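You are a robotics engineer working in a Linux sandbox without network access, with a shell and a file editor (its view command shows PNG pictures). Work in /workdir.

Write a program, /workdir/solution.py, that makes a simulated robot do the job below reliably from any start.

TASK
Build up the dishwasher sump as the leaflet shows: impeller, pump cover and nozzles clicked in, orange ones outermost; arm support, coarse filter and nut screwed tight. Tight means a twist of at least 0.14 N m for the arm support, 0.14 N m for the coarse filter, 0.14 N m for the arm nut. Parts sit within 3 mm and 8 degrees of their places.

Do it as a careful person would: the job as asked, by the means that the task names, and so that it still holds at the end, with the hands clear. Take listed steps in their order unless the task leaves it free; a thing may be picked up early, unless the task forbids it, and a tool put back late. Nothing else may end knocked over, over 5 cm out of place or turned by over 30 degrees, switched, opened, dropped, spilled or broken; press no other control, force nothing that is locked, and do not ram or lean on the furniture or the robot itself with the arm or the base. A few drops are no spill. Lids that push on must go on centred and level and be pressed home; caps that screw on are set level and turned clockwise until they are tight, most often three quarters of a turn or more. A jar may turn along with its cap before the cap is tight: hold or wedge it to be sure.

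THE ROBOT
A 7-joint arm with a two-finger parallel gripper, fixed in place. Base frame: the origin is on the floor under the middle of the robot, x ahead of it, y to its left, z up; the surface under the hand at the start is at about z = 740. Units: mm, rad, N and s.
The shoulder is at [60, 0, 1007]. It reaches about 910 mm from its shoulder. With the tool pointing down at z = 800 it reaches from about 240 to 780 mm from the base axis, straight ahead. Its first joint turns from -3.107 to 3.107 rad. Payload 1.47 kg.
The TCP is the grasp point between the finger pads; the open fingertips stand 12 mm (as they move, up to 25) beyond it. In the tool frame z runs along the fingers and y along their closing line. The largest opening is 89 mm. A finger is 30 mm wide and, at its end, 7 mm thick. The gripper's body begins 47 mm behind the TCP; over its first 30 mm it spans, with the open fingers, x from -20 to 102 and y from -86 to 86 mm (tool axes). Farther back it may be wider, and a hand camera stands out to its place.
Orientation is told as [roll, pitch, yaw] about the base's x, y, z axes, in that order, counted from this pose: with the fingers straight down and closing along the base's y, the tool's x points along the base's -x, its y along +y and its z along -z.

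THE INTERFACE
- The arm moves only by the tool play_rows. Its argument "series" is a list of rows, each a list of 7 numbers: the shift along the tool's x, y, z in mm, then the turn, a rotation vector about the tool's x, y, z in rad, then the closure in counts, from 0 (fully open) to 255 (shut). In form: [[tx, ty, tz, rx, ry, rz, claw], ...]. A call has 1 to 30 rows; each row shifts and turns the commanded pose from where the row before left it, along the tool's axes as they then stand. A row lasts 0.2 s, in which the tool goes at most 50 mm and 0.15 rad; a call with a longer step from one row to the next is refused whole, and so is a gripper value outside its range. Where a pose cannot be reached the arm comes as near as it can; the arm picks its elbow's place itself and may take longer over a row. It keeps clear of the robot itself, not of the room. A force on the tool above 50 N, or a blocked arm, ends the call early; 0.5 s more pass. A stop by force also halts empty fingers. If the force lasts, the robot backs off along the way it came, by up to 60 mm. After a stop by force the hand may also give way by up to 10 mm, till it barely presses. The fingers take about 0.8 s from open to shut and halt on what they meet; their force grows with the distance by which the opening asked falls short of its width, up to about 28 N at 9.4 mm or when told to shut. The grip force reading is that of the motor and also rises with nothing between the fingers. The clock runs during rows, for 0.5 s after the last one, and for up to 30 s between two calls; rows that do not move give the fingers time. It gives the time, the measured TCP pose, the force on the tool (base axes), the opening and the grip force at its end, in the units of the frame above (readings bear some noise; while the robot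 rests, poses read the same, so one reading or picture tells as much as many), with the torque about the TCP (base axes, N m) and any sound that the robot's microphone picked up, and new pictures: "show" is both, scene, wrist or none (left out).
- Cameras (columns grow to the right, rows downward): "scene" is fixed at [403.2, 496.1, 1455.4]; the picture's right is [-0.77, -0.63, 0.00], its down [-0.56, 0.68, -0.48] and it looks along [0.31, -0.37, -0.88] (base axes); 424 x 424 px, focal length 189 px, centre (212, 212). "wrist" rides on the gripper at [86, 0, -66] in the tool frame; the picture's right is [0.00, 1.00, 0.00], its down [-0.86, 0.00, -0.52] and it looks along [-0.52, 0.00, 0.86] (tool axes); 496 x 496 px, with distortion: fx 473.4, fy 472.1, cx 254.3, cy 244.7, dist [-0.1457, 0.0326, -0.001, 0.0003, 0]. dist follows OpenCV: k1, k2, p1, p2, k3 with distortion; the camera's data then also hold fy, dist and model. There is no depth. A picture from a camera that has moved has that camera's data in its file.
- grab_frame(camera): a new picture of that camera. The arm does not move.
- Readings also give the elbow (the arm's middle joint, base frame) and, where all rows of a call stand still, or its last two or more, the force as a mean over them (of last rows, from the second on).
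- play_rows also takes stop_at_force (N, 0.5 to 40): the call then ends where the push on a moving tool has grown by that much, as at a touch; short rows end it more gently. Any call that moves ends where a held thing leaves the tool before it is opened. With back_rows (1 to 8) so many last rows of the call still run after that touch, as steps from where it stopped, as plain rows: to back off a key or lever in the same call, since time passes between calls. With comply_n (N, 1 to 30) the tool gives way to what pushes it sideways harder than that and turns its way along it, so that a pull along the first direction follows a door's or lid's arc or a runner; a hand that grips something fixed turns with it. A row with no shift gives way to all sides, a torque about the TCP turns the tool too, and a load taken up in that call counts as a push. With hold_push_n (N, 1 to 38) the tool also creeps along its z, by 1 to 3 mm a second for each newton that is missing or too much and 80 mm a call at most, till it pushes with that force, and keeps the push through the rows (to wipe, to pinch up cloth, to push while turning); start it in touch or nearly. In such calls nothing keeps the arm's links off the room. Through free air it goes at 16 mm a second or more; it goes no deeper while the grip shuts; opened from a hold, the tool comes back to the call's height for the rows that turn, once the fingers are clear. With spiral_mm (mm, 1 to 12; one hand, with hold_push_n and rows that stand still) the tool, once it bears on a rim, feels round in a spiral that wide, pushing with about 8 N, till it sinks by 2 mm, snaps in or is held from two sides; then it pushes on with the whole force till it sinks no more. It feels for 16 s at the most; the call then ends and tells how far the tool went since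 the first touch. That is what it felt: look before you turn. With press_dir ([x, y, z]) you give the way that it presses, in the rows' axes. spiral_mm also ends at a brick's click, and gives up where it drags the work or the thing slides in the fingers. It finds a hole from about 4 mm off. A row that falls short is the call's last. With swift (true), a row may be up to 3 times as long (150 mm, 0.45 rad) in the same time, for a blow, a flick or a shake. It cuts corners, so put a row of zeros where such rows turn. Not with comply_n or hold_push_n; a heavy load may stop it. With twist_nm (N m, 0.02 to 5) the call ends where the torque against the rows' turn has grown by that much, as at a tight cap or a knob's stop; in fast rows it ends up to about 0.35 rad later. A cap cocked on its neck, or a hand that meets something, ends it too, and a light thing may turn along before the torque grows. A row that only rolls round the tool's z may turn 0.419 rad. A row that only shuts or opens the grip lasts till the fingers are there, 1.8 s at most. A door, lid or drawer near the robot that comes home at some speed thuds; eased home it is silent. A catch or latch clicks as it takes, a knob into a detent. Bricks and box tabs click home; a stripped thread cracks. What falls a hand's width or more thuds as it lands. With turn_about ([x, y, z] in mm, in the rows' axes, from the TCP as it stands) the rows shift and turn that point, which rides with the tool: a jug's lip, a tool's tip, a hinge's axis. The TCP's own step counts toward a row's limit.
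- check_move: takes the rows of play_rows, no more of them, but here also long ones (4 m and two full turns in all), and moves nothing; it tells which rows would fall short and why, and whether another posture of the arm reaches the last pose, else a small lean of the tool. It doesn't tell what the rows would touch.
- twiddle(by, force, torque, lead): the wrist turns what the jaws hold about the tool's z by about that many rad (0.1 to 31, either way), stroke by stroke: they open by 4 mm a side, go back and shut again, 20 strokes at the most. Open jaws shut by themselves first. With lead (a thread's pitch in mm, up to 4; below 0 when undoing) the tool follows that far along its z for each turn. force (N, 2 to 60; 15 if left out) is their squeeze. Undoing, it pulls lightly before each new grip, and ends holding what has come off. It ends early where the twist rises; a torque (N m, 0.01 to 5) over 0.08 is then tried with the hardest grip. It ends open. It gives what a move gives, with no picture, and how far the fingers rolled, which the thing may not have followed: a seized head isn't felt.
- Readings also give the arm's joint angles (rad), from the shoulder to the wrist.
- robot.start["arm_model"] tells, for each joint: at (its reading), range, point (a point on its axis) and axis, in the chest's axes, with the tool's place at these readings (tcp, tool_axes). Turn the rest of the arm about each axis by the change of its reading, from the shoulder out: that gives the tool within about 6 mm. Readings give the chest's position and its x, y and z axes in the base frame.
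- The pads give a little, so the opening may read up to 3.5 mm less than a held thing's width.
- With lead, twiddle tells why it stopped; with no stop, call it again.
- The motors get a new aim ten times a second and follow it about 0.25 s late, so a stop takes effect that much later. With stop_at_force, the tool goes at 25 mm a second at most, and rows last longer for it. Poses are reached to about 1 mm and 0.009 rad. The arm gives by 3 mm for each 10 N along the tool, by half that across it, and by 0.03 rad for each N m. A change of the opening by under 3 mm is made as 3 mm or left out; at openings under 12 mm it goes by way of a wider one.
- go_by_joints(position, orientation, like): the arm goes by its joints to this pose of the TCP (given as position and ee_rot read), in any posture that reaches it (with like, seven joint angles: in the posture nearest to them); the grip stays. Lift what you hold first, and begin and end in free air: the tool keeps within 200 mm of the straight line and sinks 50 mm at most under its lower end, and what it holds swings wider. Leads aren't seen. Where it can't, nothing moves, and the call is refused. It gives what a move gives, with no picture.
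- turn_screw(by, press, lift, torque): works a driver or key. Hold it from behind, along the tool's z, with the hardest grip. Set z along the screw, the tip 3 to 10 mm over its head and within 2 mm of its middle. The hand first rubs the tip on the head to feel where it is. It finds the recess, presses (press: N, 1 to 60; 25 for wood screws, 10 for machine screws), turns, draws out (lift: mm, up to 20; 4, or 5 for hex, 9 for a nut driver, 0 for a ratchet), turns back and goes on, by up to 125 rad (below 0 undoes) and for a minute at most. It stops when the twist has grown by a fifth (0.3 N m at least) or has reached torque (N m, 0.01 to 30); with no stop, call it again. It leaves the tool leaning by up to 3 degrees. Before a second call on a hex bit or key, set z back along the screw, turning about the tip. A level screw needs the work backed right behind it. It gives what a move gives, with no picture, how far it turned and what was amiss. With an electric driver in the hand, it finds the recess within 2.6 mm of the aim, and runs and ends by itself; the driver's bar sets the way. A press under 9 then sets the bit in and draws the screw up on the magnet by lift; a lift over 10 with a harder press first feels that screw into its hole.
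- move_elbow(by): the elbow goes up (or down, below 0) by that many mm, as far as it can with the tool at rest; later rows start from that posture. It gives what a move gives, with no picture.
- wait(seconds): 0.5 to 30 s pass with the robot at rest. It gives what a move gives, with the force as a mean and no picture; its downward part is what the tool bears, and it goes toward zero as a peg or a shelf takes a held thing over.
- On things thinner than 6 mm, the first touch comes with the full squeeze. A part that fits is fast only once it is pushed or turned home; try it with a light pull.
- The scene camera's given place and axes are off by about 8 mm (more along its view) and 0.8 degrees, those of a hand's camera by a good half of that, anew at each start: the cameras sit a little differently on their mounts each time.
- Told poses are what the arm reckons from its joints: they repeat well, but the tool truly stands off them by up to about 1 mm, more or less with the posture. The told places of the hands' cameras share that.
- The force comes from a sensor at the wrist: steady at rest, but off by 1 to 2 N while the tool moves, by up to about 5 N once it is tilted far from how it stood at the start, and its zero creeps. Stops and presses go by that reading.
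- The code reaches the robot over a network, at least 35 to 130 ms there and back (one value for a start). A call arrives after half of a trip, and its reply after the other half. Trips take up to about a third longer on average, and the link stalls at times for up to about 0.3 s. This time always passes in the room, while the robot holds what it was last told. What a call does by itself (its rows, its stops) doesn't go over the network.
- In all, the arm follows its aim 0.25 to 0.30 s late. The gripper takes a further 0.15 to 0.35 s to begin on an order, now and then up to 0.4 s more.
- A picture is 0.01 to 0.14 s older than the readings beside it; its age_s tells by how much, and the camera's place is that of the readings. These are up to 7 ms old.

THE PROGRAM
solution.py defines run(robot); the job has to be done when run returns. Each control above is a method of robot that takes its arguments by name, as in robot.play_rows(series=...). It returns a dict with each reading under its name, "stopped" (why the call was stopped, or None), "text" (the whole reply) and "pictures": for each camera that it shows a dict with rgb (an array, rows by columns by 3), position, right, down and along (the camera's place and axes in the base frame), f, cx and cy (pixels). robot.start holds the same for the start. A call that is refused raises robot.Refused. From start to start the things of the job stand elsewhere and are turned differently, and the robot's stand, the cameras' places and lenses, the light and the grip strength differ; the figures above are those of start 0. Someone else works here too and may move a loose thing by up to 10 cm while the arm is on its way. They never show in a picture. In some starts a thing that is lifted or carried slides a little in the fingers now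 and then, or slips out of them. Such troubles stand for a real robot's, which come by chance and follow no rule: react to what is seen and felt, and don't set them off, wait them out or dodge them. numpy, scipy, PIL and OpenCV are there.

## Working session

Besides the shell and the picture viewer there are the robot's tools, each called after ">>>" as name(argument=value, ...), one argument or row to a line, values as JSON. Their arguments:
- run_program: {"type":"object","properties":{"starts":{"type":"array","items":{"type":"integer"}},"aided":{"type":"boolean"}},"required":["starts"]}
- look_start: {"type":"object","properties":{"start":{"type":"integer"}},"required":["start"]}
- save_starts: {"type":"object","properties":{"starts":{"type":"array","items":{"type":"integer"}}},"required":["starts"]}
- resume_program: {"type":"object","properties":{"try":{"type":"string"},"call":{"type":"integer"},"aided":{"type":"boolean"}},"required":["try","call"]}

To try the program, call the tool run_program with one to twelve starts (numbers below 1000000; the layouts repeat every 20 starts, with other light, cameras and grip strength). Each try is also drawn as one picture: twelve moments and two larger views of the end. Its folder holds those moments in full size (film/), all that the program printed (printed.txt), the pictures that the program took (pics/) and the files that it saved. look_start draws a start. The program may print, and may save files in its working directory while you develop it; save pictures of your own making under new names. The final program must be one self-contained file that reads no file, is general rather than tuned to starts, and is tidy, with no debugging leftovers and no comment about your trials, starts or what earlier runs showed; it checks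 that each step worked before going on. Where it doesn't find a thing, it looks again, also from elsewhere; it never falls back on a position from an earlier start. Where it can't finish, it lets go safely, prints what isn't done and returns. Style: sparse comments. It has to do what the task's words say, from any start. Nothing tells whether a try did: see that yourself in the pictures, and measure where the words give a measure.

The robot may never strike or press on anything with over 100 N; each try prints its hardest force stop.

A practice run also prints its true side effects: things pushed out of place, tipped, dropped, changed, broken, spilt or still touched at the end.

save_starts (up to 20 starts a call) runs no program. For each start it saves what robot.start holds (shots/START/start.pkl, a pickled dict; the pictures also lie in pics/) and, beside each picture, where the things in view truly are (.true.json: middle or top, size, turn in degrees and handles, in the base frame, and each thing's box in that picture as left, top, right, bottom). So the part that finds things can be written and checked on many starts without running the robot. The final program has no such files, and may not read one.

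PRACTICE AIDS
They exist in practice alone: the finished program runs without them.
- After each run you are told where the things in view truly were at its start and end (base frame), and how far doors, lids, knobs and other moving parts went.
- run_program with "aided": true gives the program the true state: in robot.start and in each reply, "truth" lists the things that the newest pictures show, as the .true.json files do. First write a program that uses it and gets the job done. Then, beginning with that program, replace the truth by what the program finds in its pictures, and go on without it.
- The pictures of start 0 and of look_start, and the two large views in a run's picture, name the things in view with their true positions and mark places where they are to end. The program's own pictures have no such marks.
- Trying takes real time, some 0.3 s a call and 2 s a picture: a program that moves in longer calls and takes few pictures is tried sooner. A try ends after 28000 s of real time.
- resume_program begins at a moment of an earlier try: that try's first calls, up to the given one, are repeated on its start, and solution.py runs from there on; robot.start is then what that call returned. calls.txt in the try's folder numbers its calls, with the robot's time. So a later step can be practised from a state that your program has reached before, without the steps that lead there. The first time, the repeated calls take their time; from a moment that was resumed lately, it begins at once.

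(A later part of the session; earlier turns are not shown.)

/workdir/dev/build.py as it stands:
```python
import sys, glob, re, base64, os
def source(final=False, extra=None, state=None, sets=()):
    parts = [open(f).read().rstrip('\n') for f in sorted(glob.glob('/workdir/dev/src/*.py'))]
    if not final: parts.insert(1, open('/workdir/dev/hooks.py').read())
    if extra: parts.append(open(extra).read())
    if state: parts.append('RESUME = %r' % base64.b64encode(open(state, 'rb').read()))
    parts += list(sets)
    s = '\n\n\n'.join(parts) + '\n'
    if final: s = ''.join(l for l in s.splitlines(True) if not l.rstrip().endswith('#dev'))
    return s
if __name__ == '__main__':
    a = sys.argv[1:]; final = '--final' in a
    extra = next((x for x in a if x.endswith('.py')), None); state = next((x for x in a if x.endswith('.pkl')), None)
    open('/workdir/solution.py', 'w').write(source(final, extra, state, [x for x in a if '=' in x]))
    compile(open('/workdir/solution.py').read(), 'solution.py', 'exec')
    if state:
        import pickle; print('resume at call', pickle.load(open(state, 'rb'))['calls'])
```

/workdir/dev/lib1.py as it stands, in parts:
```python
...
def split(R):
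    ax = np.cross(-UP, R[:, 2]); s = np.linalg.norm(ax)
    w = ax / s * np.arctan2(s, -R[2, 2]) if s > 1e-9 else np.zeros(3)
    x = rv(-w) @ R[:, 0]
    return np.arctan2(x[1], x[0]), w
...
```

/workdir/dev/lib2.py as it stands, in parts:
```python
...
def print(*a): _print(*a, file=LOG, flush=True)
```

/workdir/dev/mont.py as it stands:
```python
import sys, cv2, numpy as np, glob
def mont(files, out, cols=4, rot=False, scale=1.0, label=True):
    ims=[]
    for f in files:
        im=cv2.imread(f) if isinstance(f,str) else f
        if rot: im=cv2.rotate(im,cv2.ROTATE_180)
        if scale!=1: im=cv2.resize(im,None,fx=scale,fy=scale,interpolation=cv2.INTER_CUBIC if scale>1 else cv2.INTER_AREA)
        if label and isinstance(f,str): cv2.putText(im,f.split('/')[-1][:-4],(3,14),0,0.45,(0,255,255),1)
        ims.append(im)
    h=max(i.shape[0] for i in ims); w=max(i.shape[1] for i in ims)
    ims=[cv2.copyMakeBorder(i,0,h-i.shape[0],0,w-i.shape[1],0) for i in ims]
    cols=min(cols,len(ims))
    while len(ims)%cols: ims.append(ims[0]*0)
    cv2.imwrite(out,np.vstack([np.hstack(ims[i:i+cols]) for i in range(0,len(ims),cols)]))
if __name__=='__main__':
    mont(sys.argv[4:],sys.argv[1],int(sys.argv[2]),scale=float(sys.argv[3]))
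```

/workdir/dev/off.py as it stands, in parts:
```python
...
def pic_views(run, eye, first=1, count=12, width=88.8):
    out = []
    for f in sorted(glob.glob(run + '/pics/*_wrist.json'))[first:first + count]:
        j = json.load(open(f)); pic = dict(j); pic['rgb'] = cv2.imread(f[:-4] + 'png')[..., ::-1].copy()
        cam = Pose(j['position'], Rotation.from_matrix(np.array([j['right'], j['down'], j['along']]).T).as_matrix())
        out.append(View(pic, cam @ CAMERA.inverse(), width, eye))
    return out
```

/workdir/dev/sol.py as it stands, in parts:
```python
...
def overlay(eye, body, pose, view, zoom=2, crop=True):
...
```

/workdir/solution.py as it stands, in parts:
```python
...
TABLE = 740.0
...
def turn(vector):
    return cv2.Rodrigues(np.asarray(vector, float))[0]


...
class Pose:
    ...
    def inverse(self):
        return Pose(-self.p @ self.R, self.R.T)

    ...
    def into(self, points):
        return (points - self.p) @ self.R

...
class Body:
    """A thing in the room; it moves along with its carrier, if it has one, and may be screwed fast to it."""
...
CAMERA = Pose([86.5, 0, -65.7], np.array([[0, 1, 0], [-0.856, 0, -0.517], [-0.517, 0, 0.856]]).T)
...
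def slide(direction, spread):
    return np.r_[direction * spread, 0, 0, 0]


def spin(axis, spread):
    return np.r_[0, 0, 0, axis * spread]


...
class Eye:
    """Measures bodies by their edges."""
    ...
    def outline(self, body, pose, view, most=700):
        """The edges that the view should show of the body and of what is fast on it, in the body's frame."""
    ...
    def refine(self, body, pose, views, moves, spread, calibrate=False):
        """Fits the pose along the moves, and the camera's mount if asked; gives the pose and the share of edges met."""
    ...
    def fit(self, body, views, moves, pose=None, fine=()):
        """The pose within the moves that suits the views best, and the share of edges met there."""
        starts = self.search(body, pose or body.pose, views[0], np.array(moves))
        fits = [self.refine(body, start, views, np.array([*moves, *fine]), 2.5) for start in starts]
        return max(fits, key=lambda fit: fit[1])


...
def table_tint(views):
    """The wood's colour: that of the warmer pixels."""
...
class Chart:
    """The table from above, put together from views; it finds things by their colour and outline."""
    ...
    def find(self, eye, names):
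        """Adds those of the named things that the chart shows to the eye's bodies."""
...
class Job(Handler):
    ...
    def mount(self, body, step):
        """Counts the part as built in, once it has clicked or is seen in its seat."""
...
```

>>> run_program(
  starts=[500,522,545,566,590,611,633,656,677,698],
  aided=false,
)

```text
start 500: the program ran to its end; ended at 1113 s after 483 calls; force stops 0; side effects: none; picture: runs/041_start500/film.png
truly, at the start (base frame, mm): dishwasher sump middle [550.0, -7.0, 776.0], turned -88.0 degrees; check valve middle [331.0, -47.0, 752.0], turned 54.0 degrees; diverter disc middle [748.0, -82.0, 748.0], turned -129.0 degrees; filter screen middle [578.0, 409.0, 748.0], turned 97.0 degrees; fine filter middle [672.0, -260.0, 783.0], turned 63.0 degrees; bearing ring middle [406.0, 478.0, 745.0], turned 11.0 degrees; spray arm middle [385.0, 100.0, 750.0], turned -90.0 degrees; thrust washer middle [329.0, 212.0, 744.0], turned 9.0 degrees; pump cover middle [392.0, -369.0, 752.0], turned -138.0 degrees; arm support middle [507.0, -322.0, 765.0], turned 175.0 degrees; coarse filter middle [386.0, -209.0, 774.0], turned -144.0 degrees; orange nozzle middle [455.0, 603.0, 749.0], turned 170.0 degrees; blue nozzle middle [486.0, 167.0, 749.0], turned -113.0 degrees; blue nozzle middle [617.0, 189.0, 749.0], turned 56.0 degrees; blue nozzle middle [326.0, 55.0, 749.0], turned -159.0 degrees; arm nut middle [535.0, 612.0, 748.0], turned -34.0 degrees
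truly, at the end (base frame, mm): dishwasher sump middle [550.0, -7.0, 776.0], turned -88.0 degrees; filter screen middle [551.0, -6.0, 814.0], turned -88.0 degrees; fine filter middle [547.0, 63.0, 787.0], turned 96.0 degrees; spray arm middle [553.0, -72.0, 866.0], turned -85.0 degrees; thrust washer middle [553.0, -72.0, 880.0], turned -109.0 degrees; coarse filter middle [547.0, 63.0, 799.0], turned -32.0 degrees; orange nozzle middle [540.0, 67.0, 875.0], turned 99.0 degrees; blue nozzle middle [557.0, -122.0, 875.0], turned -14.0 degrees; blue nozzle middle [561.0, -167.0, 875.0], turned -179.0 degrees; blue nozzle middle [548.0, -22.0, 875.0], turned 146.0 degrees; blue nozzle middle [544.0, 23.0, 875.0], turned 164.0 degrees; arm nut middle [553.0, -72.0, 893.0], turned 53.0 degrees
Trying again, as the orange nozzle did not click in.

start 522: the program ran to its end; ended at 1015 s after 443 calls; force stops 0; side effects: none; picture: runs/041_start522/film.png
truly, at the start (base frame, mm): dishwasher sump middle [428.0, 386.0, 776.0], turned -51.0 degrees; check valve middle [766.0, 177.0, 752.0], turned 6.0 degrees; diverter disc middle [502.0, 184.0, 748.0], turned -45.0 degrees; filter screen middle [92.0, 711.0, 748.0], turned 136.0 degrees; fine filter middle [668.0, 211.0, 783.0], turned -101.0 degrees; bearing ring middle [-6.0, 450.0, 745.0], turned -113.0 degrees; spray arm middle [272.0, 259.0, 750.0], turned 120.0 degrees; thrust washer middle [78.0, 365.0, 744.0], turned -42.0 degrees; pump impeller middle [418.0, 60.0, 749.0], turned 145.0 degrees; pump cover middle [503.0, -1.0, 752.0], turned -150.0 degrees; arm support middle [662.0, -38.0, 765.0], turned -16.0 degrees; coarse filter middle [594.0, 108.0, 774.0], turned 14.0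 degrees; orange nozzle middle [214.0, 478.0, 749.0], turned -99.0 degrees; blue nozzle middle [182.0, 532.0, 749.0], turned -21.0 degrees; blue nozzle middle [237.0, 567.0, 749.0], turned 153.0 degrees; blue nozzle middle [274.0, 489.0, 749.0], turned -139.0 degrees
truly, at the end (base frame, mm): dishwasher sump middle [428.0, 386.0, 776.0], turned -51.0 degrees; filter screen middle [428.0, 386.0, 814.0], turned -50.0 degrees; fine filter middle [384.0, 439.0, 787.0], turned -61.0 degrees; spray arm middle [470.0, 335.0, 866.0], turned 131.0 degrees; thrust washer middle [469.0, 336.0, 880.0], turned -49.0 degrees; coarse filter middle [383.0, 440.0, 799.0], turned -179.0 degrees; orange nozzle middle [378.0, 441.0, 875.0], turned -120.0 degrees; blue nozzle middle [407.0, 407.0, 875.0], turned -42.0 degrees; blue nozzle middle [437.0, 373.0, 875.0], turned 118.0 degrees; blue nozzle middle [502.0, 297.0, 875.0], turned -53.0 degrees; blue nozzle middle [532.0, 264.0, 875.0], turned -48.0 degrees; arm nut middle [469.0, 335.0, 893.0], turned 157.0 degrees

start 545: the program ran to its end; ended at 1165 s after 497 calls; force stops 0; side effects: none; picture: runs/041_start545/film.png
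truly, at the start (base frame, mm): dishwasher sump middle [537.0, 66.0, 776.0], turned -81.0 degrees; check valve middle [613.0, -154.0, 752.0], turned -86.0 degrees; diverter disc middle [429.0, -190.0, 748.0], turned 166.0 degrees; filter screen middle [582.0, 405.0, 748.0], turned -92.0 degrees; fine filter middle [602.0, -334.0, 783.0], turned -74.0 degrees; bearing ring middle [309.0, 325.0, 745.0], turned -148.0 degrees; spray arm middle [377.0, 110.0, 750.0], turned -89.0 degrees; pump impeller middle [516.0, -169.0, 749.0], turned -97.0 degrees; pump cover middle [312.0, -169.0, 752.0], turned 149.0 degrees; arm support middle [699.0, -205.0, 765.0], turned -156.0 degrees; coarse filter middle [442.0, -349.0, 774.0], turned 141.0 degrees
truly, at the end (base frame, mm): dishwasher sump middle [537.0, 67.0, 776.0], turned -81.0 degrees; filter screen middle [537.0, 67.0, 814.0], turned -81.0 degrees; fine filter middle [527.0, 136.0, 787.0], turned -36.0 degrees; spray arm middle [547.0, 2.0, 866.0], turned 101.0 degrees; thrust washer middle [547.0, 3.0, 880.0], turned -20.0 degrees; arm support middle [547.0, 2.0, 839.0], turned -28.0 degrees; coarse filter middle [526.0, 136.0, 799.0], turned 152.0 degrees; orange nozzle middle [521.0, 139.0, 875.0], turned -51.0 degrees; blue nozzle middle [529.0, 95.0, 875.0], turned 61.0 degrees; blue nozzle middle [565.0, -92.0, 875.0], turned -48.0 degrees; blue nozzle middle [556.0, -47.0, 876.0], turned 154.0 degrees; blue nozzle middle [538.0, 51.0, 875.0], turned -146.0 degrees; arm nut middle [547.0, 2.0, 893.0], turned -103.0 degrees
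Trying again, as a move was stopped in row 3: the held thing left the tool; the commanded pose is now the measured one.
The impeller has slipped out of the fingers.
Trying again, as a move was stopped in row 3: the held thing left the tool; the commanded pose is now the measured one.
The fine filter has slipped out of the fingers.
Trying again, as a move was stopped in row 1: the held thing left the tool; the commanded pose is now the measured one.
The thrust washer has slipped out of the fingers.

start 566: the program ran to its end; ended at 1081 s after 466 calls; force stops 0; side effects: none; picture: runs/041_start566/film.png
truly, at the start (base frame, mm): dishwasher sump middle [580.0, 2.0, 776.0], turned -92.0 degrees; check valve middle [411.0, -292.0, 752.0], turned 175.0 degrees; diverter disc middle [365.0, -388.0, 748.0], turned -61.0 degrees; filter screen middle [570.0, 310.0, 748.0], turned -90.0 degrees; fine filter middle [666.0, -439.0, 783.0], turned 163.0 degrees; bearing ring middle [301.0, 413.0, 745.0], turned 26.0 degrees; spray arm middle [412.0, -61.0, 750.0], turned -94.0 degrees; pump impeller middle [519.0, -458.0, 749.0], turned 173.0 degrees; pump cover middle [766.0, -307.0, 752.0], turned -144.0 degrees; arm support middle [593.0, -220.0, 765.0], turned -164.0 degrees; coarse filter middle [480.0, -325.0, 791.0], turned -91.0 degrees
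truly, at the end (base frame, mm): dishwasher sump middle [578.0, 2.0, 776.0], turned -93.0 degrees; filter screen middle [578.0, 2.0, 814.0], turned -93.0 degrees; fine filter middle [581.0, 71.0, 787.0], turned -155.0 degrees; spray arm middle [575.0, -63.0, 866.0], turned 89.0 degrees; thrust washer middle [575.0, -63.0, 880.0], turned -156.0 degrees; arm support middle [575.0, -63.0, 839.0], turned 20.0 degrees; coarse filter middle [582.0, 72.0, 799.0], turned 141.0 degrees; orange nozzle middle [578.0, 76.0, 875.0], turned -133.0 degrees; blue nozzle middle [574.0, -114.0, 875.0], turned -134.0 degrees; blue nozzle middle [573.0, -158.0, 875.0], turned -167.0 degrees; blue nozzle middle [576.0, -14.0, 875.0], turned 94.0 degrees; blue nozzle middle [577.0, 31.0, 875.0], turned -112.0 degrees; arm nut middle [575.0, -63.0, 893.0], turned -28.0 degrees
Trying again, as the diverter disc has turned in its seat.

start 590: the program ran to its end; ended at 1139 s after 485 calls; force stops 0; side effects: none; picture: runs/041_start590/film.png
truly, at the start (base frame, mm): dishwasher sump middle [592.0, 61.0, 776.0], turned -88.0 degrees; diverter disc middle [443.0, -296.0, 748.0], turned -77.0 degrees; filter screen middle [620.0, 360.0, 748.0], turned -90.0 degrees; fine filter middle [574.0, -385.0, 783.0], turned 24.0 degrees; bearing ring middle [404.0, 574.0, 745.0], turned -76.0 degrees; spray arm middle [446.0, 35.0, 750.0], turned -87.0 degrees; thrust washer middle [440.0, 474.0, 744.0], turned 90.0 degrees; pump impeller middle [508.0, -170.0, 749.0], turned -90.0 degrees; pump cover middle [428.0, -418.0, 752.0], turned -79.0 degrees; arm support middle [776.0, -192.0, 765.0], turned -63.0 degrees; coarse filter middle [637.0, -250.0, 774.0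], turned -24.0 degrees; arm nut middle [367.0, 321.0, 748.0], turned 124.0 degrees
truly, at the end (base frame, mm): dishwasher sump middle [592.0, 61.0, 776.0], turned -88.0 degrees; filter screen middle [592.0, 61.0, 814.0], turned -88.0 degrees; fine filter middle [589.0, 132.0, 787.0], turned 71.0 degrees; spray arm middle [594.0, -4.0, 866.0], turned -89.0 degrees; thrust washer middle [594.0, -4.0, 880.0], turned 60.0 degrees; coarse filter middle [589.0, 131.0, 799.0], turned 146.0 degrees; blue nozzle middle [595.0, -54.0, 875.0], turned -107.0 degrees; blue nozzle middle [593.0, 46.0, 875.0], turned 169.0 degrees; blue nozzle middle [592.0, 91.0, 875.0], turned 83.0 degrees; blue nozzle middle [595.0, -99.0, 875.0], turned 52.0 degrees; orange nozzle middle [591.0, 136.0, 875.0], turned 39.0 degrees; arm nut middle [594.0, -4.0, 893.0], turned -126.0 degrees

start 611: the program ran to its end; ended at 1112 s after 489 calls; force stops 0; side effects: none; picture: runs/041_start611/film.png
truly, at the start (base frame, mm): dishwasher sump middle [505.0, 96.0, 776.0], turned -91.0 degrees; diverter disc middle [403.0, -117.0, 748.0], turned -45.0 degrees; filter screen middle [490.0, 418.0, 748.0], turned -95.0 degrees; fine filter middle [648.0, -275.0, 783.0], turned 119.0 degrees; spray arm middle [332.0, 123.0, 750.0], turned -97.0 degrees; pump impeller middle [260.0, -293.0, 749.0], turned 100.0 degrees; pump cover middle [302.0, -181.0, 752.0], turned -115.0 degrees; arm support middle [672.0, -116.0, 765.0], turned 4.0 degrees; coarse filter middle [426.0, -271.0, 774.0], turned -58.0 degrees; blue nozzle middle [365.0, 383.0, 749.0], turned -160.0 degrees; nozzle holder middle [298.0, 365.0, 745.0], turned -90.0 degrees; sump leaflet middle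 [729.0, 195.0, 873.0], turned -94.0 degrees
truly, at the end (base frame, mm): dishwasher sump middle [505.0, 97.0, 776.0], turned -92.0 degrees; filter screen middle [505.0, 97.0, 814.0], turned -92.0 degrees; fine filter middle [506.0, 166.0, 787.0], turned 156.0 degrees; spray arm middle [503.0, 31.0, 866.0], turned 90.0 degrees; thrust washer middle [503.0, 31.0, 880.0], turned 77.0 degrees; coarse filter middle [507.0, 166.0, 799.0], turned 156.0 degrees; blue nozzle middle [503.0, -19.0, 875.0], turned 173.0 degrees; blue nozzle middle [502.0, 126.0, 875.0], turned -175.0 degrees; blue nozzle middle [503.0, -64.0, 875.0], turned -109.0 degrees; blue nozzle middle [502.0, 81.0, 875.0], turned -147.0 degrees; orange nozzle middle [502.0, 171.0, 875.0], turned 9.0 degrees; arm nut middle [503.0, 32.0, 893.0], turned -156.0 degrees; sump leaflet middle [729.0, 195.0, 873.0], turned -94.0 degrees
Trying again, as a move was stopped in row 3: the held thing left the tool; the commanded pose is now the measured one.
The fine filter has slipped out of the fingers.
Trying again, as the orange nozzle did not click in.

start 633: the program ran to its end; ended at 1068 s after 452 calls; force stops 0; side effects: none; picture: runs/041_start633/film.png
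truly, at the start (base frame, mm): dishwasher sump middle [579.0, 207.0, 776.0], turned -90.0 degrees; diverter disc middle [584.0, -83.0, 748.0], turned -131.0 degrees; filter screen middle [584.0, 533.0, 748.0], turned -96.0 degrees; fine filter middle [740.0, -141.0, 783.0], turned 115.0 degrees; bearing ring middle [446.0, 751.0, 745.0], turned 145.0 degrees; spray arm middle [366.0, 88.0, 750.0], turned -100.0 degrees; thrust washer middle [430.0, 584.0, 744.0], turned 172.0 degrees; pump cover middle [352.0, -123.0, 752.0], turned -37.0 degrees; arm support middle [768.0, 33.0, 765.0], turned -113.0 degrees; coarse filter middle [467.0, -187.0, 774.0], turned -37.0 degrees; orange nozzle middle [337.0, 339.0, 749.0], turned 82.0 degrees; blue nozzle middle [426.0, 362.0, 749.0], turned -142.0 degrees; blue nozzle middle [307.0, 536.0, 749.0], turned 122.0 degrees; blue nozzle middle [311.0, 302.0, 749.0], turned 100.0 degrees; blue nozzle middle [404.0, 291.0, 749.0], turned 104.0 degrees; orange nozzle middle [455.0, 645.0, 749.0], turned -41.0 degrees
truly, at the end (base frame, mm): dishwasher sump middle [578.0, 206.0, 776.0], turned -89.0 degrees; filter screen middle [578.0, 206.0, 814.0], turned -89.0 degrees; fine filter middle [577.0, 277.0, 787.0], turned 161.0 degrees; spray arm middle [579.0, 141.0, 866.0], turned 92.0 degrees; thrust washer middle [579.0, 141.0, 880.0], turned 127.0 degrees; coarse filter middle [577.0, 276.0, 799.0], turned 159.0 degrees; blue nozzle middle [582.0, 46.0, 875.0], turned -19.0 degrees; blue nozzle middle [575.0, 236.0, 875.0], turned 64.0 degrees; blue nozzle middle [577.0, 191.0, 875.0], turned 87.0 degrees; blue nozzle middle [581.0, 91.0, 875.0], turned -135.0 degrees; orange nozzle middle [573.0, 281.0, 875.0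], turned -160.0 degrees; arm nut middle [579.0, 141.0, 893.0], turned -111.0 degrees; sump leaflet middle [829.0, 357.0, 873.0], turned -90.0 degrees

start 656: the program ran to its end; ended at 1286 s after 557 calls; force stops 0; side effects: none; picture: runs/041_start656/film.png
truly, at the start (base frame, mm): dishwasher sump middle [567.0, 196.0, 776.0], turned -89.0 degrees; diverter disc middle [370.0, -126.0, 748.0], turned 133.0 degrees; filter screen middle [570.0, 510.0, 748.0], turned -90.0 degrees; fine filter middle [744.0, -179.0, 783.0], turned 147.0 degrees; bearing ring middle [372.0, 584.0, 745.0], turned -82.0 degrees; spray arm middle [385.0, 200.0, 750.0], turned -90.0 degrees; thrust washer middle [322.0, 359.0, 744.0], turned -156.0 degrees; pump impeller middle [322.0, 159.0, 749.0], turned 178.0 degrees; pump cover middle [531.0, -28.0, 752.0], turned -65.0 degrees; arm support middle [678.0, -22.0, 765.0], turned 33.0 degrees; coarse filter middle [389.0, -284.0, 774.0], turned -127.0 degrees; blue nozzle middle [327.0, 515.0, 749.0], turned 156.0 degrees; blue nozzle middle [327.0, 272.0, 749.0], turned -50.0 degrees; orange nozzle middle [449.0, 223.0, 749.0], turned 93.0 degrees; arm nut middle [341.0, 751.0, 748.0], turned -174.0 degrees; nozzle holder middle [398.0, 465.0, 745.0], turned -90.0 degrees
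truly, at the end (base frame, mm): dishwasher sump middle [567.0, 196.0, 776.0], turned -89.0 degrees; filter screen middle [567.0, 195.0, 814.0], turned -88.0 degrees; fine filter middle [564.0, 266.0, 787.0], turned -166.0 degrees; spray arm middle [568.0, 130.0, 866.0], turned 91.0 degrees; thrust washer middle [569.0, 130.0, 880.0], turned 69.0 degrees; coarse filter middle [565.0, 266.0, 799.0], turned 161.0 degrees; blue nozzle middle [567.0, 180.0, 875.0], turned -67.0 degrees; blue nozzle middle [566.0, 225.0, 875.0], turned -87.0 degrees; blue nozzle middle [570.0, 35.0, 875.0], turned 69.0 degrees; blue nozzle middle [569.0, 80.0, 875.0], turned 99.0 degrees; orange nozzle middle [565.0, 270.0, 875.0], turned -56.0 degrees; arm nut middle [568.0, 131.0, 893.0], turned 126.0 degrees; sump leaflet middle [790.0, 372.0, 873.0], turned -95.0 degrees
Trying again, as the sump is not where it should be.
Trying again, as a move was stopped in row 1: the held thing left the tool; the commanded pose is now the measured one.
The check valve has slipped out of the fingers.
Trying again, as a move was stopped in row 3: the held thing left the tool; the commanded pose is now the measured one.
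The filter screen has slipped out of the fingers.

start 677: the program ran to its end; ended at 1129 s after 492 calls; force stops 0; side effects: none; picture: runs/041_start677/film.png
truly, at the start (base frame, mm): dishwasher sump middle [486.0, -4.0, 776.0], turned -6.0 degrees; check valve middle [548.0, -176.0, 752.0], turned -145.0 degrees; diverter disc middle [401.0, -174.0, 748.0], turned -100.0 degrees; filter screen middle [513.0, 276.0, 748.0], turned -93.0 degrees; fine filter middle [701.0, -448.0, 783.0], turned -117.0 degrees; bearing ring middle [356.0, 337.0, 745.0], turned 162.0 degrees; spray arm middle [282.0, -147.0, 750.0], turned 89.0 degrees; thrust washer middle [282.0, 335.0, 744.0], turned -25.0 degrees; pump cover middle [340.0, -492.0, 752.0], turned 156.0 degrees; arm support middle [703.0, -288.0, 765.0], turned 34.0 degrees; coarse filter middle [378.0, -312.0, 791.0], turned -76.0 degrees; orange nozzle middle [450.0, 503.0, 749.0], turned 153.0 degrees; blue nozzle middle [411.0, 483.0, 749.0], turned -32.0 degrees; blue nozzle middle [390.0, 430.0, 749.0], turned -75.0 degrees; arm nut middle [525.0, 462.0, 748.0], turned -37.0 degrees; nozzle holder middle [348.0, 215.0, 745.0], turned -90.0 degrees
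truly, at the end (base frame, mm): dishwasher sump middle [486.0, -4.0, 776.0], turned -6.0 degrees; filter screen middle [486.0, -4.0, 814.0], turned -6.0 degrees; fine filter middle [417.0, 3.0, 787.0], turned -93.0 degrees; spray arm middle [551.0, -11.0, 866.0], turned -6.0 degrees; thrust washer middle [551.0, -11.0, 880.0], turned -79.0 degrees; arm support middle [551.0, -11.0, 839.0], turned 40.0 degrees; coarse filter middle [417.0, 4.0, 799.0], turned 137.0 degrees; orange nozzle middle [412.0, 5.0, 875.0], turned 112.0 degrees; blue nozzle middle [457.0, 0.0, 875.0], turned -87.0 degrees; blue nozzle middle [502.0, -5.0, 875.0], turned -127.0 degrees; blue nozzle middle [645.0, -22.0, 876.0], turned 162.0 degrees; blue nozzle middle [601.0, -17.0, 875.0], turned -89.0 degrees; arm nut middle [551.0, -11.0, 893.0], turned 59.0 degrees; sump leaflet middle [788.0, 33.0, 873.0], turned -92.0 degrees; nozzle holder middle [348.0, 215.0, 745.0], turned -90.0 degrees
Trying again, as the fingers did not close on the spray arm.

start 698: the program ran to its end; ended at 1120 s after 459 calls; force stops 0; side effects: none; picture: runs/041_start698/film.png
truly, at the start (base frame, mm): dishwasher sump middle [480.0, 24.0, 776.0], turned 91.0 degrees; diverter disc middle [486.0, -457.0, 748.0], turned 167.0 degrees; filter screen middle [527.0, 368.0, 748.0], turned -87.0 degrees; fine filter middle [626.0, -214.0, 783.0], turned 176.0 degrees; bearing ring middle [386.0, 421.0, 745.0], turned -76.0 degrees; spray arm middle [345.0, 50.0, 750.0], turned 89.0 degrees; pump impeller middle [381.0, -442.0, 749.0], turned -42.0 degrees; pump cover middle [325.0, -192.0, 752.0], turned -156.0 degrees; arm support middle [600.0, -362.0, 765.0], turned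 129.0 degrees; coarse filter middle [451.0, -287.0, 774.0], turned -91.0 degrees; orange nozzle middle [324.0, 445.0, 749.0], turned 155.0 degrees; blue nozzle middle [628.0, 150.0, 749.0], turned 133.0 degrees; blue nozzle middle [518.0, 560.0, 749.0], turned 15.0 degrees; orange nozzle middle [406.0, 231.0, 749.0], turned 163.0 degrees; arm nut middle [336.0, 530.0, 748.0], turned -50.0 degrees; nozzle holder middle [348.0, 315.0, 745.0], turned -90.0 degrees
truly, at the end (base frame, mm): dishwasher sump middle [479.0, 25.0, 776.0], turned 91.0 degrees; filter screen middle [479.0, 25.0, 814.0], turned 91.0 degrees; fine filter middle [481.0, -45.0, 787.0], turned -168.0 degrees; spray arm middle [478.0, 90.0, 866.0], turned 89.0 degrees; thrust washer middle [477.0, 90.0, 880.0], turned -136.0 degrees; coarse filter middle [480.0, -45.0, 799.0], turned 129.0 degrees; blue nozzle middle [478.0, 141.0, 876.0], turned 23.0 degrees; blue nozzle middle [479.0, 185.0, 875.0], turned 61.0 degrees; blue nozzle middle [477.0, 40.0, 875.0], turned -66.0 degrees; blue nozzle middle [476.0, -4.0, 875.0], turned 76.0 degrees; orange nozzle middle [480.0, 230.0, 875.0], turned 162.0 degrees; arm nut middle [477.0, 90.0, 893.0], turned 36.0 degrees; sump leaflet middle [770.0, 210.0, 873.0], turned -88.0 degrees; nozzle holder middle [348.0, 315.0, 745.0], turned -90.0 degrees
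```

```bash
cd /workdir && cat dev/ends.py; python3 dev/ends.py 041
```

```text
import cv2, glob, numpy as np, sys
ims=[]
for d in sorted(glob.glob('/workdir/runs/%s_*' % sys.argv[1])):
    film=cv2.imread(d+'/film.png'); a=film[600:1000,120:520]
    last=cv2.imread(sorted(glob.glob(d+'/film/11_*.png'))[0])[:,120:520]
    hsv=cv2.cvtColor(last,cv2.COLOR_BGR2HSV); m=(a[...,0]>200)&(a[...,2]>200)&(a[...,1]<60)
    c=np.median(np.argwhere(m),axis=0).astype(int) if m.any() else (200,200)
    im=cv2.copyMakeBorder(last,60,60,60,60,0)[c[0]:c[0]+120,c[1]:c[1]+120]
    im=cv2.resize((255*(im/255.)**.75).astype(np.uint8),(360,360),interpolation=cv2.INTER_CUBIC); cv2.putText(im,d[-3:],(5,20),0,.7,(0,255,255),2); ims.append(im)
ims+=[ims[0]*0]*(-len(ims)%5)
cv2.imwrite('/workdir/tmp/a.png',np.vstack([np.hstack(ims[i:i+5]) for i in range(0,len(ims),5)]))
```

View /workdir/tmp/a.png

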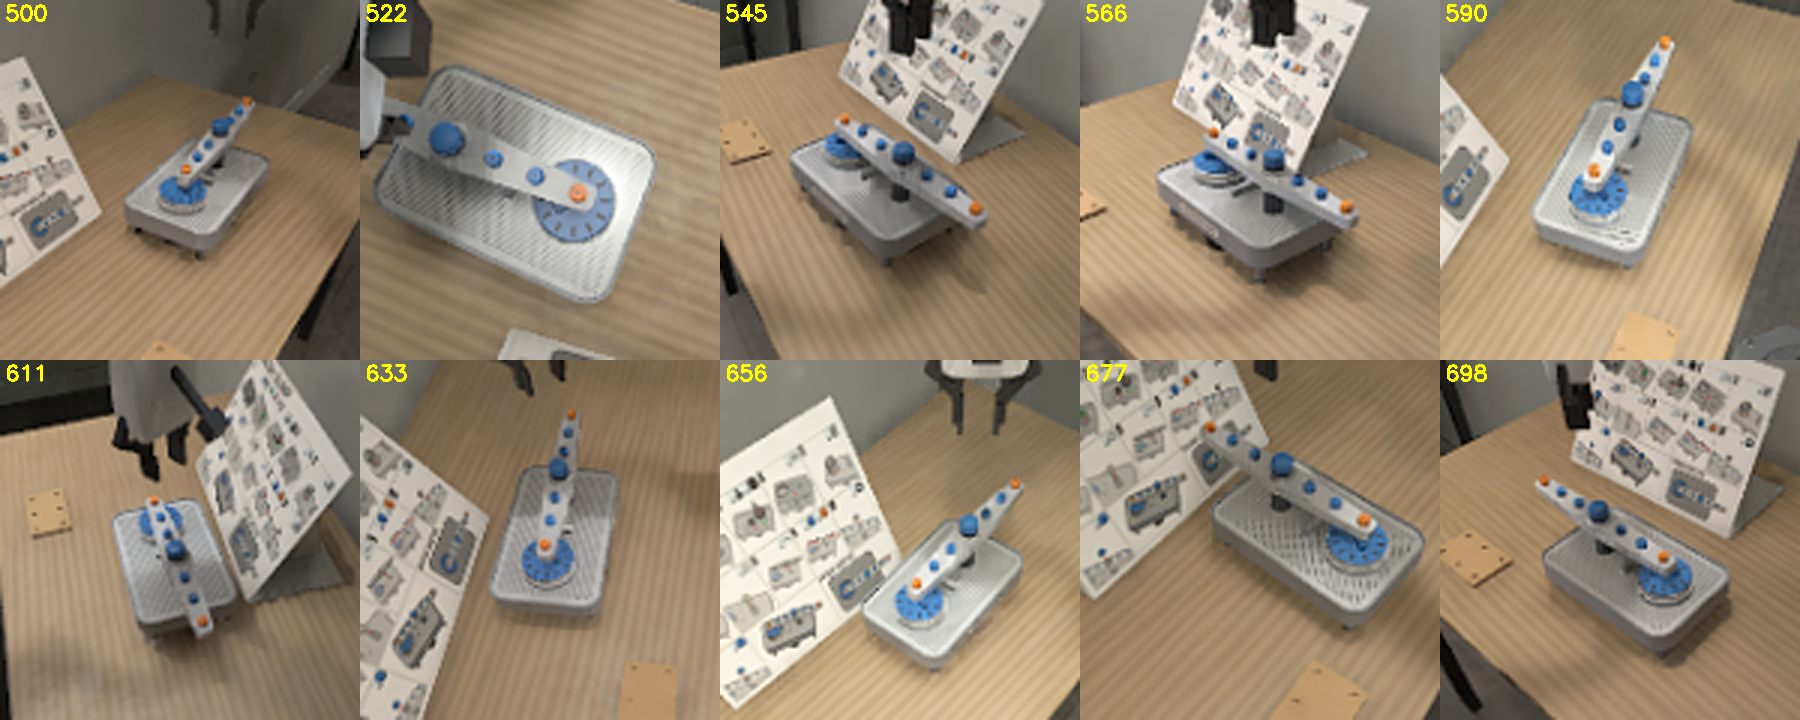

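```bash
cd /workdir && python3 - <<'E'
import cv2, numpy as np, glob, json
def sheet(run, sl, name, cols=8, size=240):
    fs=sorted(glob.glob(f'runs/{run}/pics/*_wrist.png'))[sl]
    ims=[cv2.resize((255*(cv2.imread(f)/255.)**.8).astype(np.uint8),(size,size),interpolation=cv2.INTER_AREA) for f in fs]
    for im,f in zip(ims,fs): cv2.putText(im,f.split('/')[-1][:3],(5,20),0,0.6,(0,255,255),2)
    ims+=[ims[0]*0]*(-len(ims)%cols)
    cv2.imwrite(f'tmp/{name}.png',np.vstack([np.hstack(ims[i:i+cols]) for i in range(0,len(ims),cols)]))
sheet('041_start522', slice(-24,None), 'a')
sheet('041_start656', slice(19,59), 'b')
E
```

```text
(no output)
```

View /workdir/tmp/a.png

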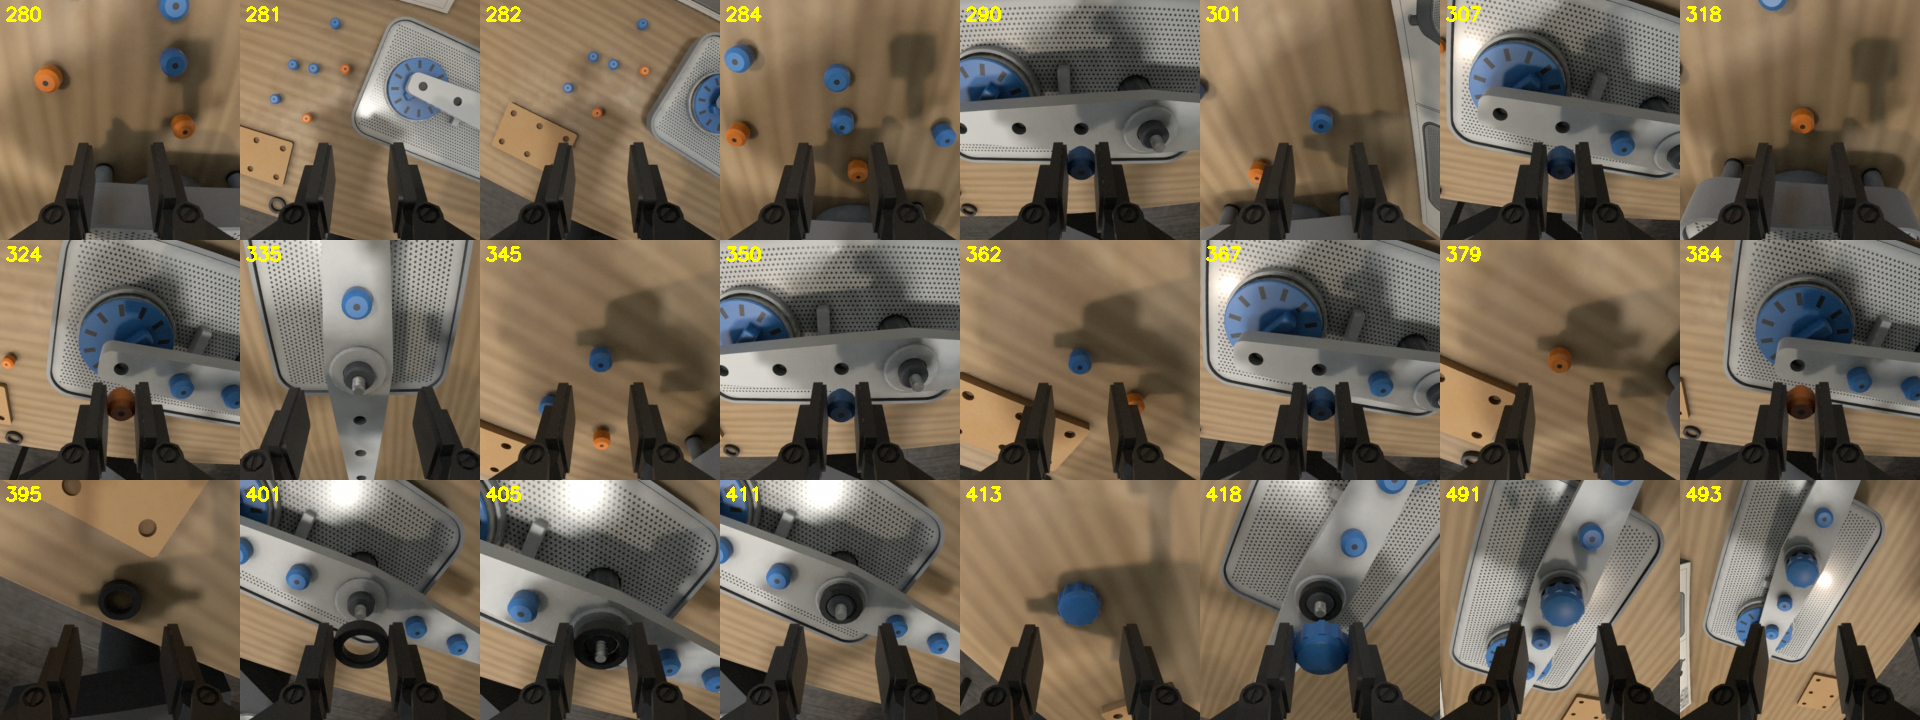

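View /workdir/tmp/b.png

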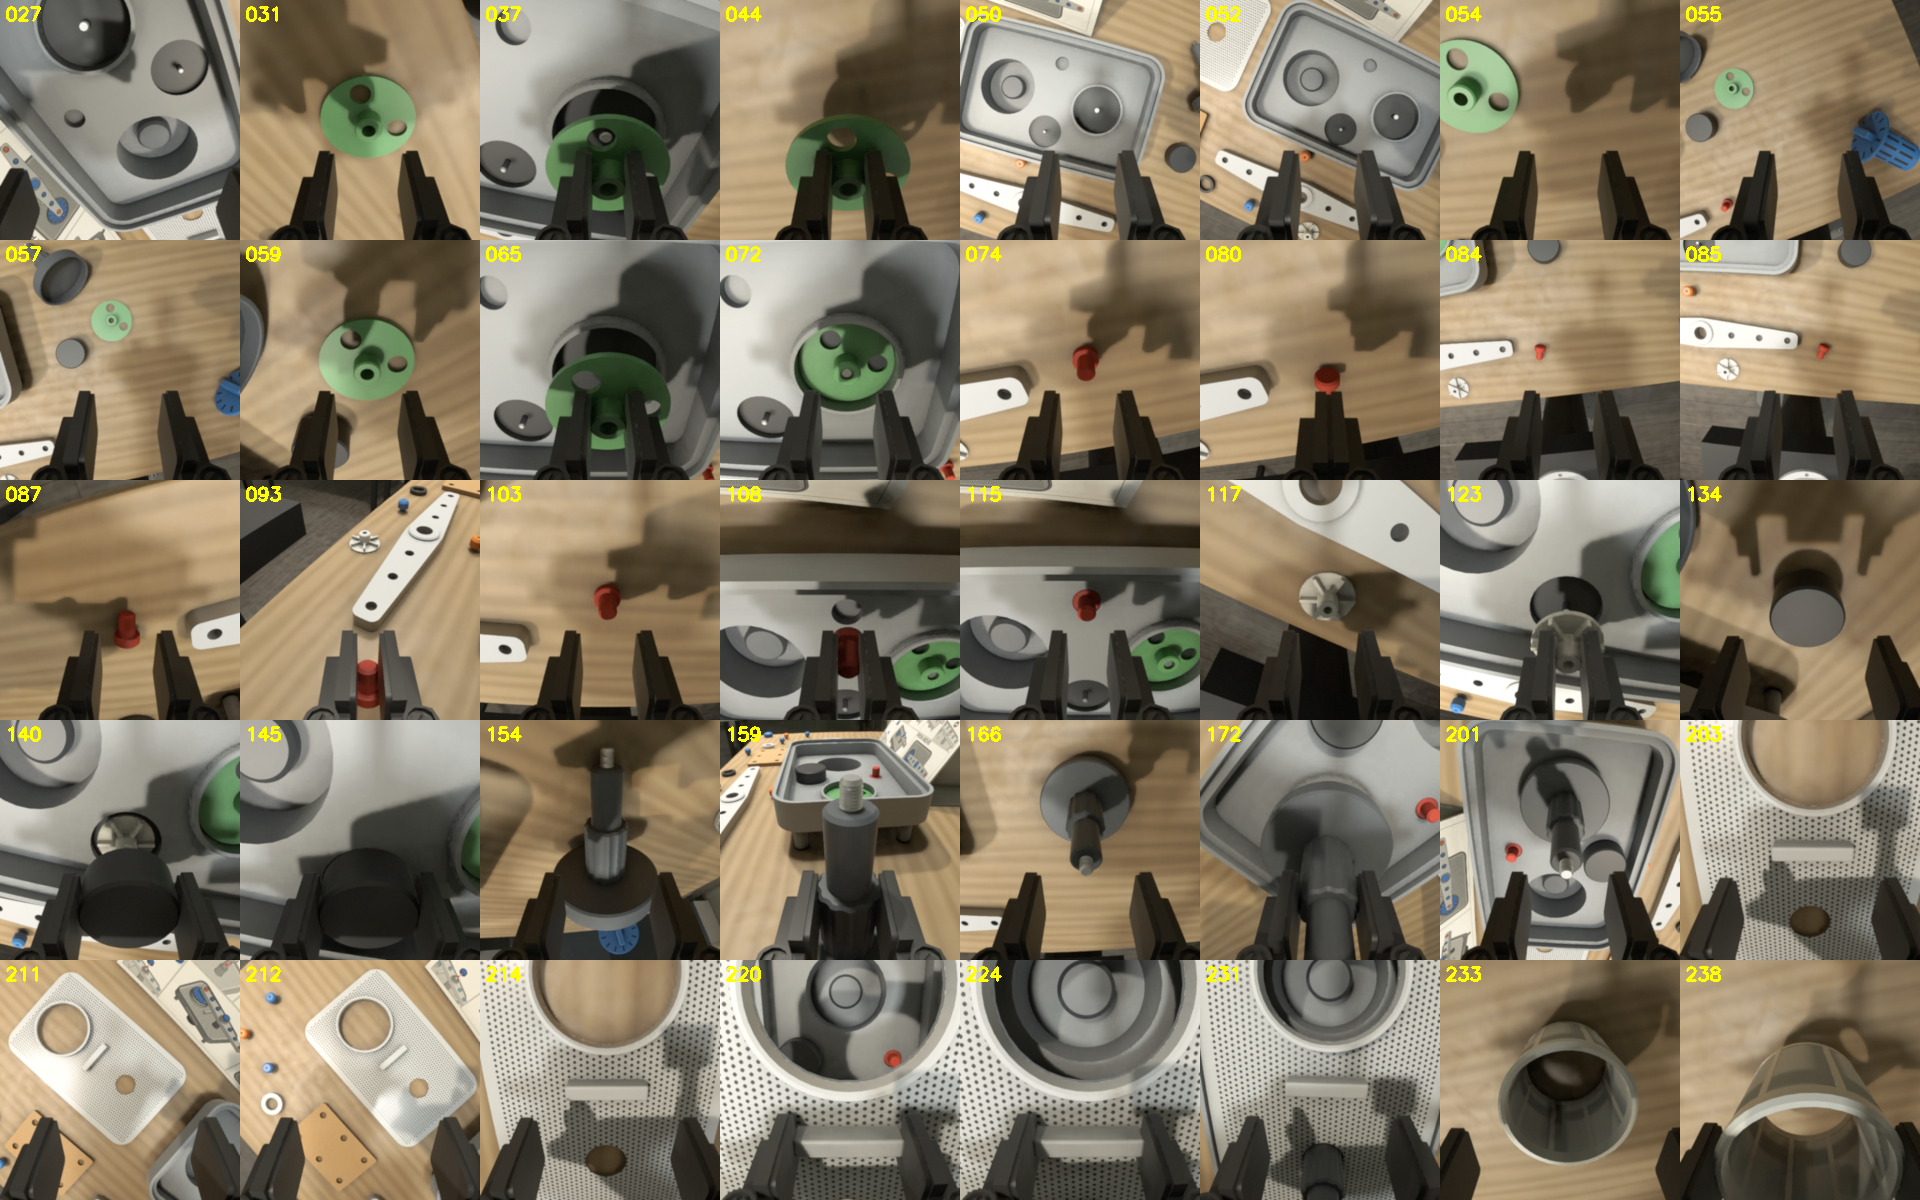

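```bash
cd /workdir/dev && cat > t61.py <<'E'
from off import *
run='/workdir/runs/041_start656'
eye=Eye()
fs=sorted(glob.glob(run+'/pics/*_wrist.json')); print([f.split('/')[-1][:3] for f in fs[:26]])
survey=pic_views(run,eye,1,12); cal=pic_views(run,eye,13,7)
wood=table_tint(survey)
Chart(survey,wood,TABLE).find(eye,['sump','leaflet'])
sump=[b for b in eye.bodies if b.name=='sump'][0]
moves = np.array([slide(X, 25), slide(Y, 25), spin(Z, 0.15)]); views=cal
pose, _ = eye.fit(sump, views[:1], moves, fine=[slide(Z, 15)])
pose, _ = eye.refine(sump, pose + Z * (TABLE - pose.p[2]), views[:3], moves, 14, True)
pose, _ = eye.refine(sump, pose, views, moves, 5, True)
views += [view for view in survey if len(eye.outline(sump, pose, view)) > 200]
sump.pose, share = eye.refine(sump, pose, views, np.array([*moves, slide(Z, 3)]), 3, True)
print(sump.middle,np.degrees(sump.pose.yaw),share,eye.mount.p)
eye.calibrated=True
ims=[]
for k in (21,31):
    v=pic_views(run,eye,k,1,17.5)[0]
    tool=v.told@CAMERA.inverse()
    disc=Body('diverter disc',Pose(tool.p+tool.axis*27,turn(Z*sump.pose.yaw)))
    disc.pose,sh=eye.fit(disc,[v],[slide(X,5),slide(Y,5),slide(Z,9)]); print(fs[k][-14:],'disc',sh,tool.into(disc.pose.p))
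    eye.bodies=[sump,disc]
    print(len(eye.outline(sump,sump.pose,v)))
    for reach in 1.2,5,14:
        m=np.array([slide(X,1),slide(Y,1),spin(Z,1/120)])
        p,s=eye.fit(sump,[v],reach*m); print(reach,s,p.p-sump.pose.p,np.degrees(p.yaw-sump.pose.yaw))
        if reach==1.2: ims.append(overlay(eye,sump,p,v,2,False))
cv2.imwrite('/workdir/tmp/a.png',np.hstack(ims))
E
python3 t61.py; cp final_v9.py ../solution.py
```

```text
['000', '002', '003', '005', '006', '007', '009', '010', '011', '013', '014', '015', '017', '018', '020', '021', '023', '024', '026', '027', '031', '037', '044', '050', '052', '054']
[567.5  195.6  776.59] -88.78251472996719 0.7100765314504884 [-2.94 -0.55  6.24]
037_wrist.json disc 0.6044947858487895 [-1.18  0.13 30.65]
414
1.2 0.2947641591285351 [0.72 0.21 0.  ] -0.7451423096825497
5 0.32415634237386765 [1.03 1.15 0.  ] 1.31274641954076
14 0.3038661909172127 [0.79 0.27 0.  ] -0.8669251061298688
074_wrist.json disc 0.07644449466620025 [-3.39  0.2  26.14]
0
1.2 0.0 [0. 0. 0.] 0.0
5 0.0 [0. 0. 0.] 0.0
14 0.0 [0. 0. 0.] 0.0
```

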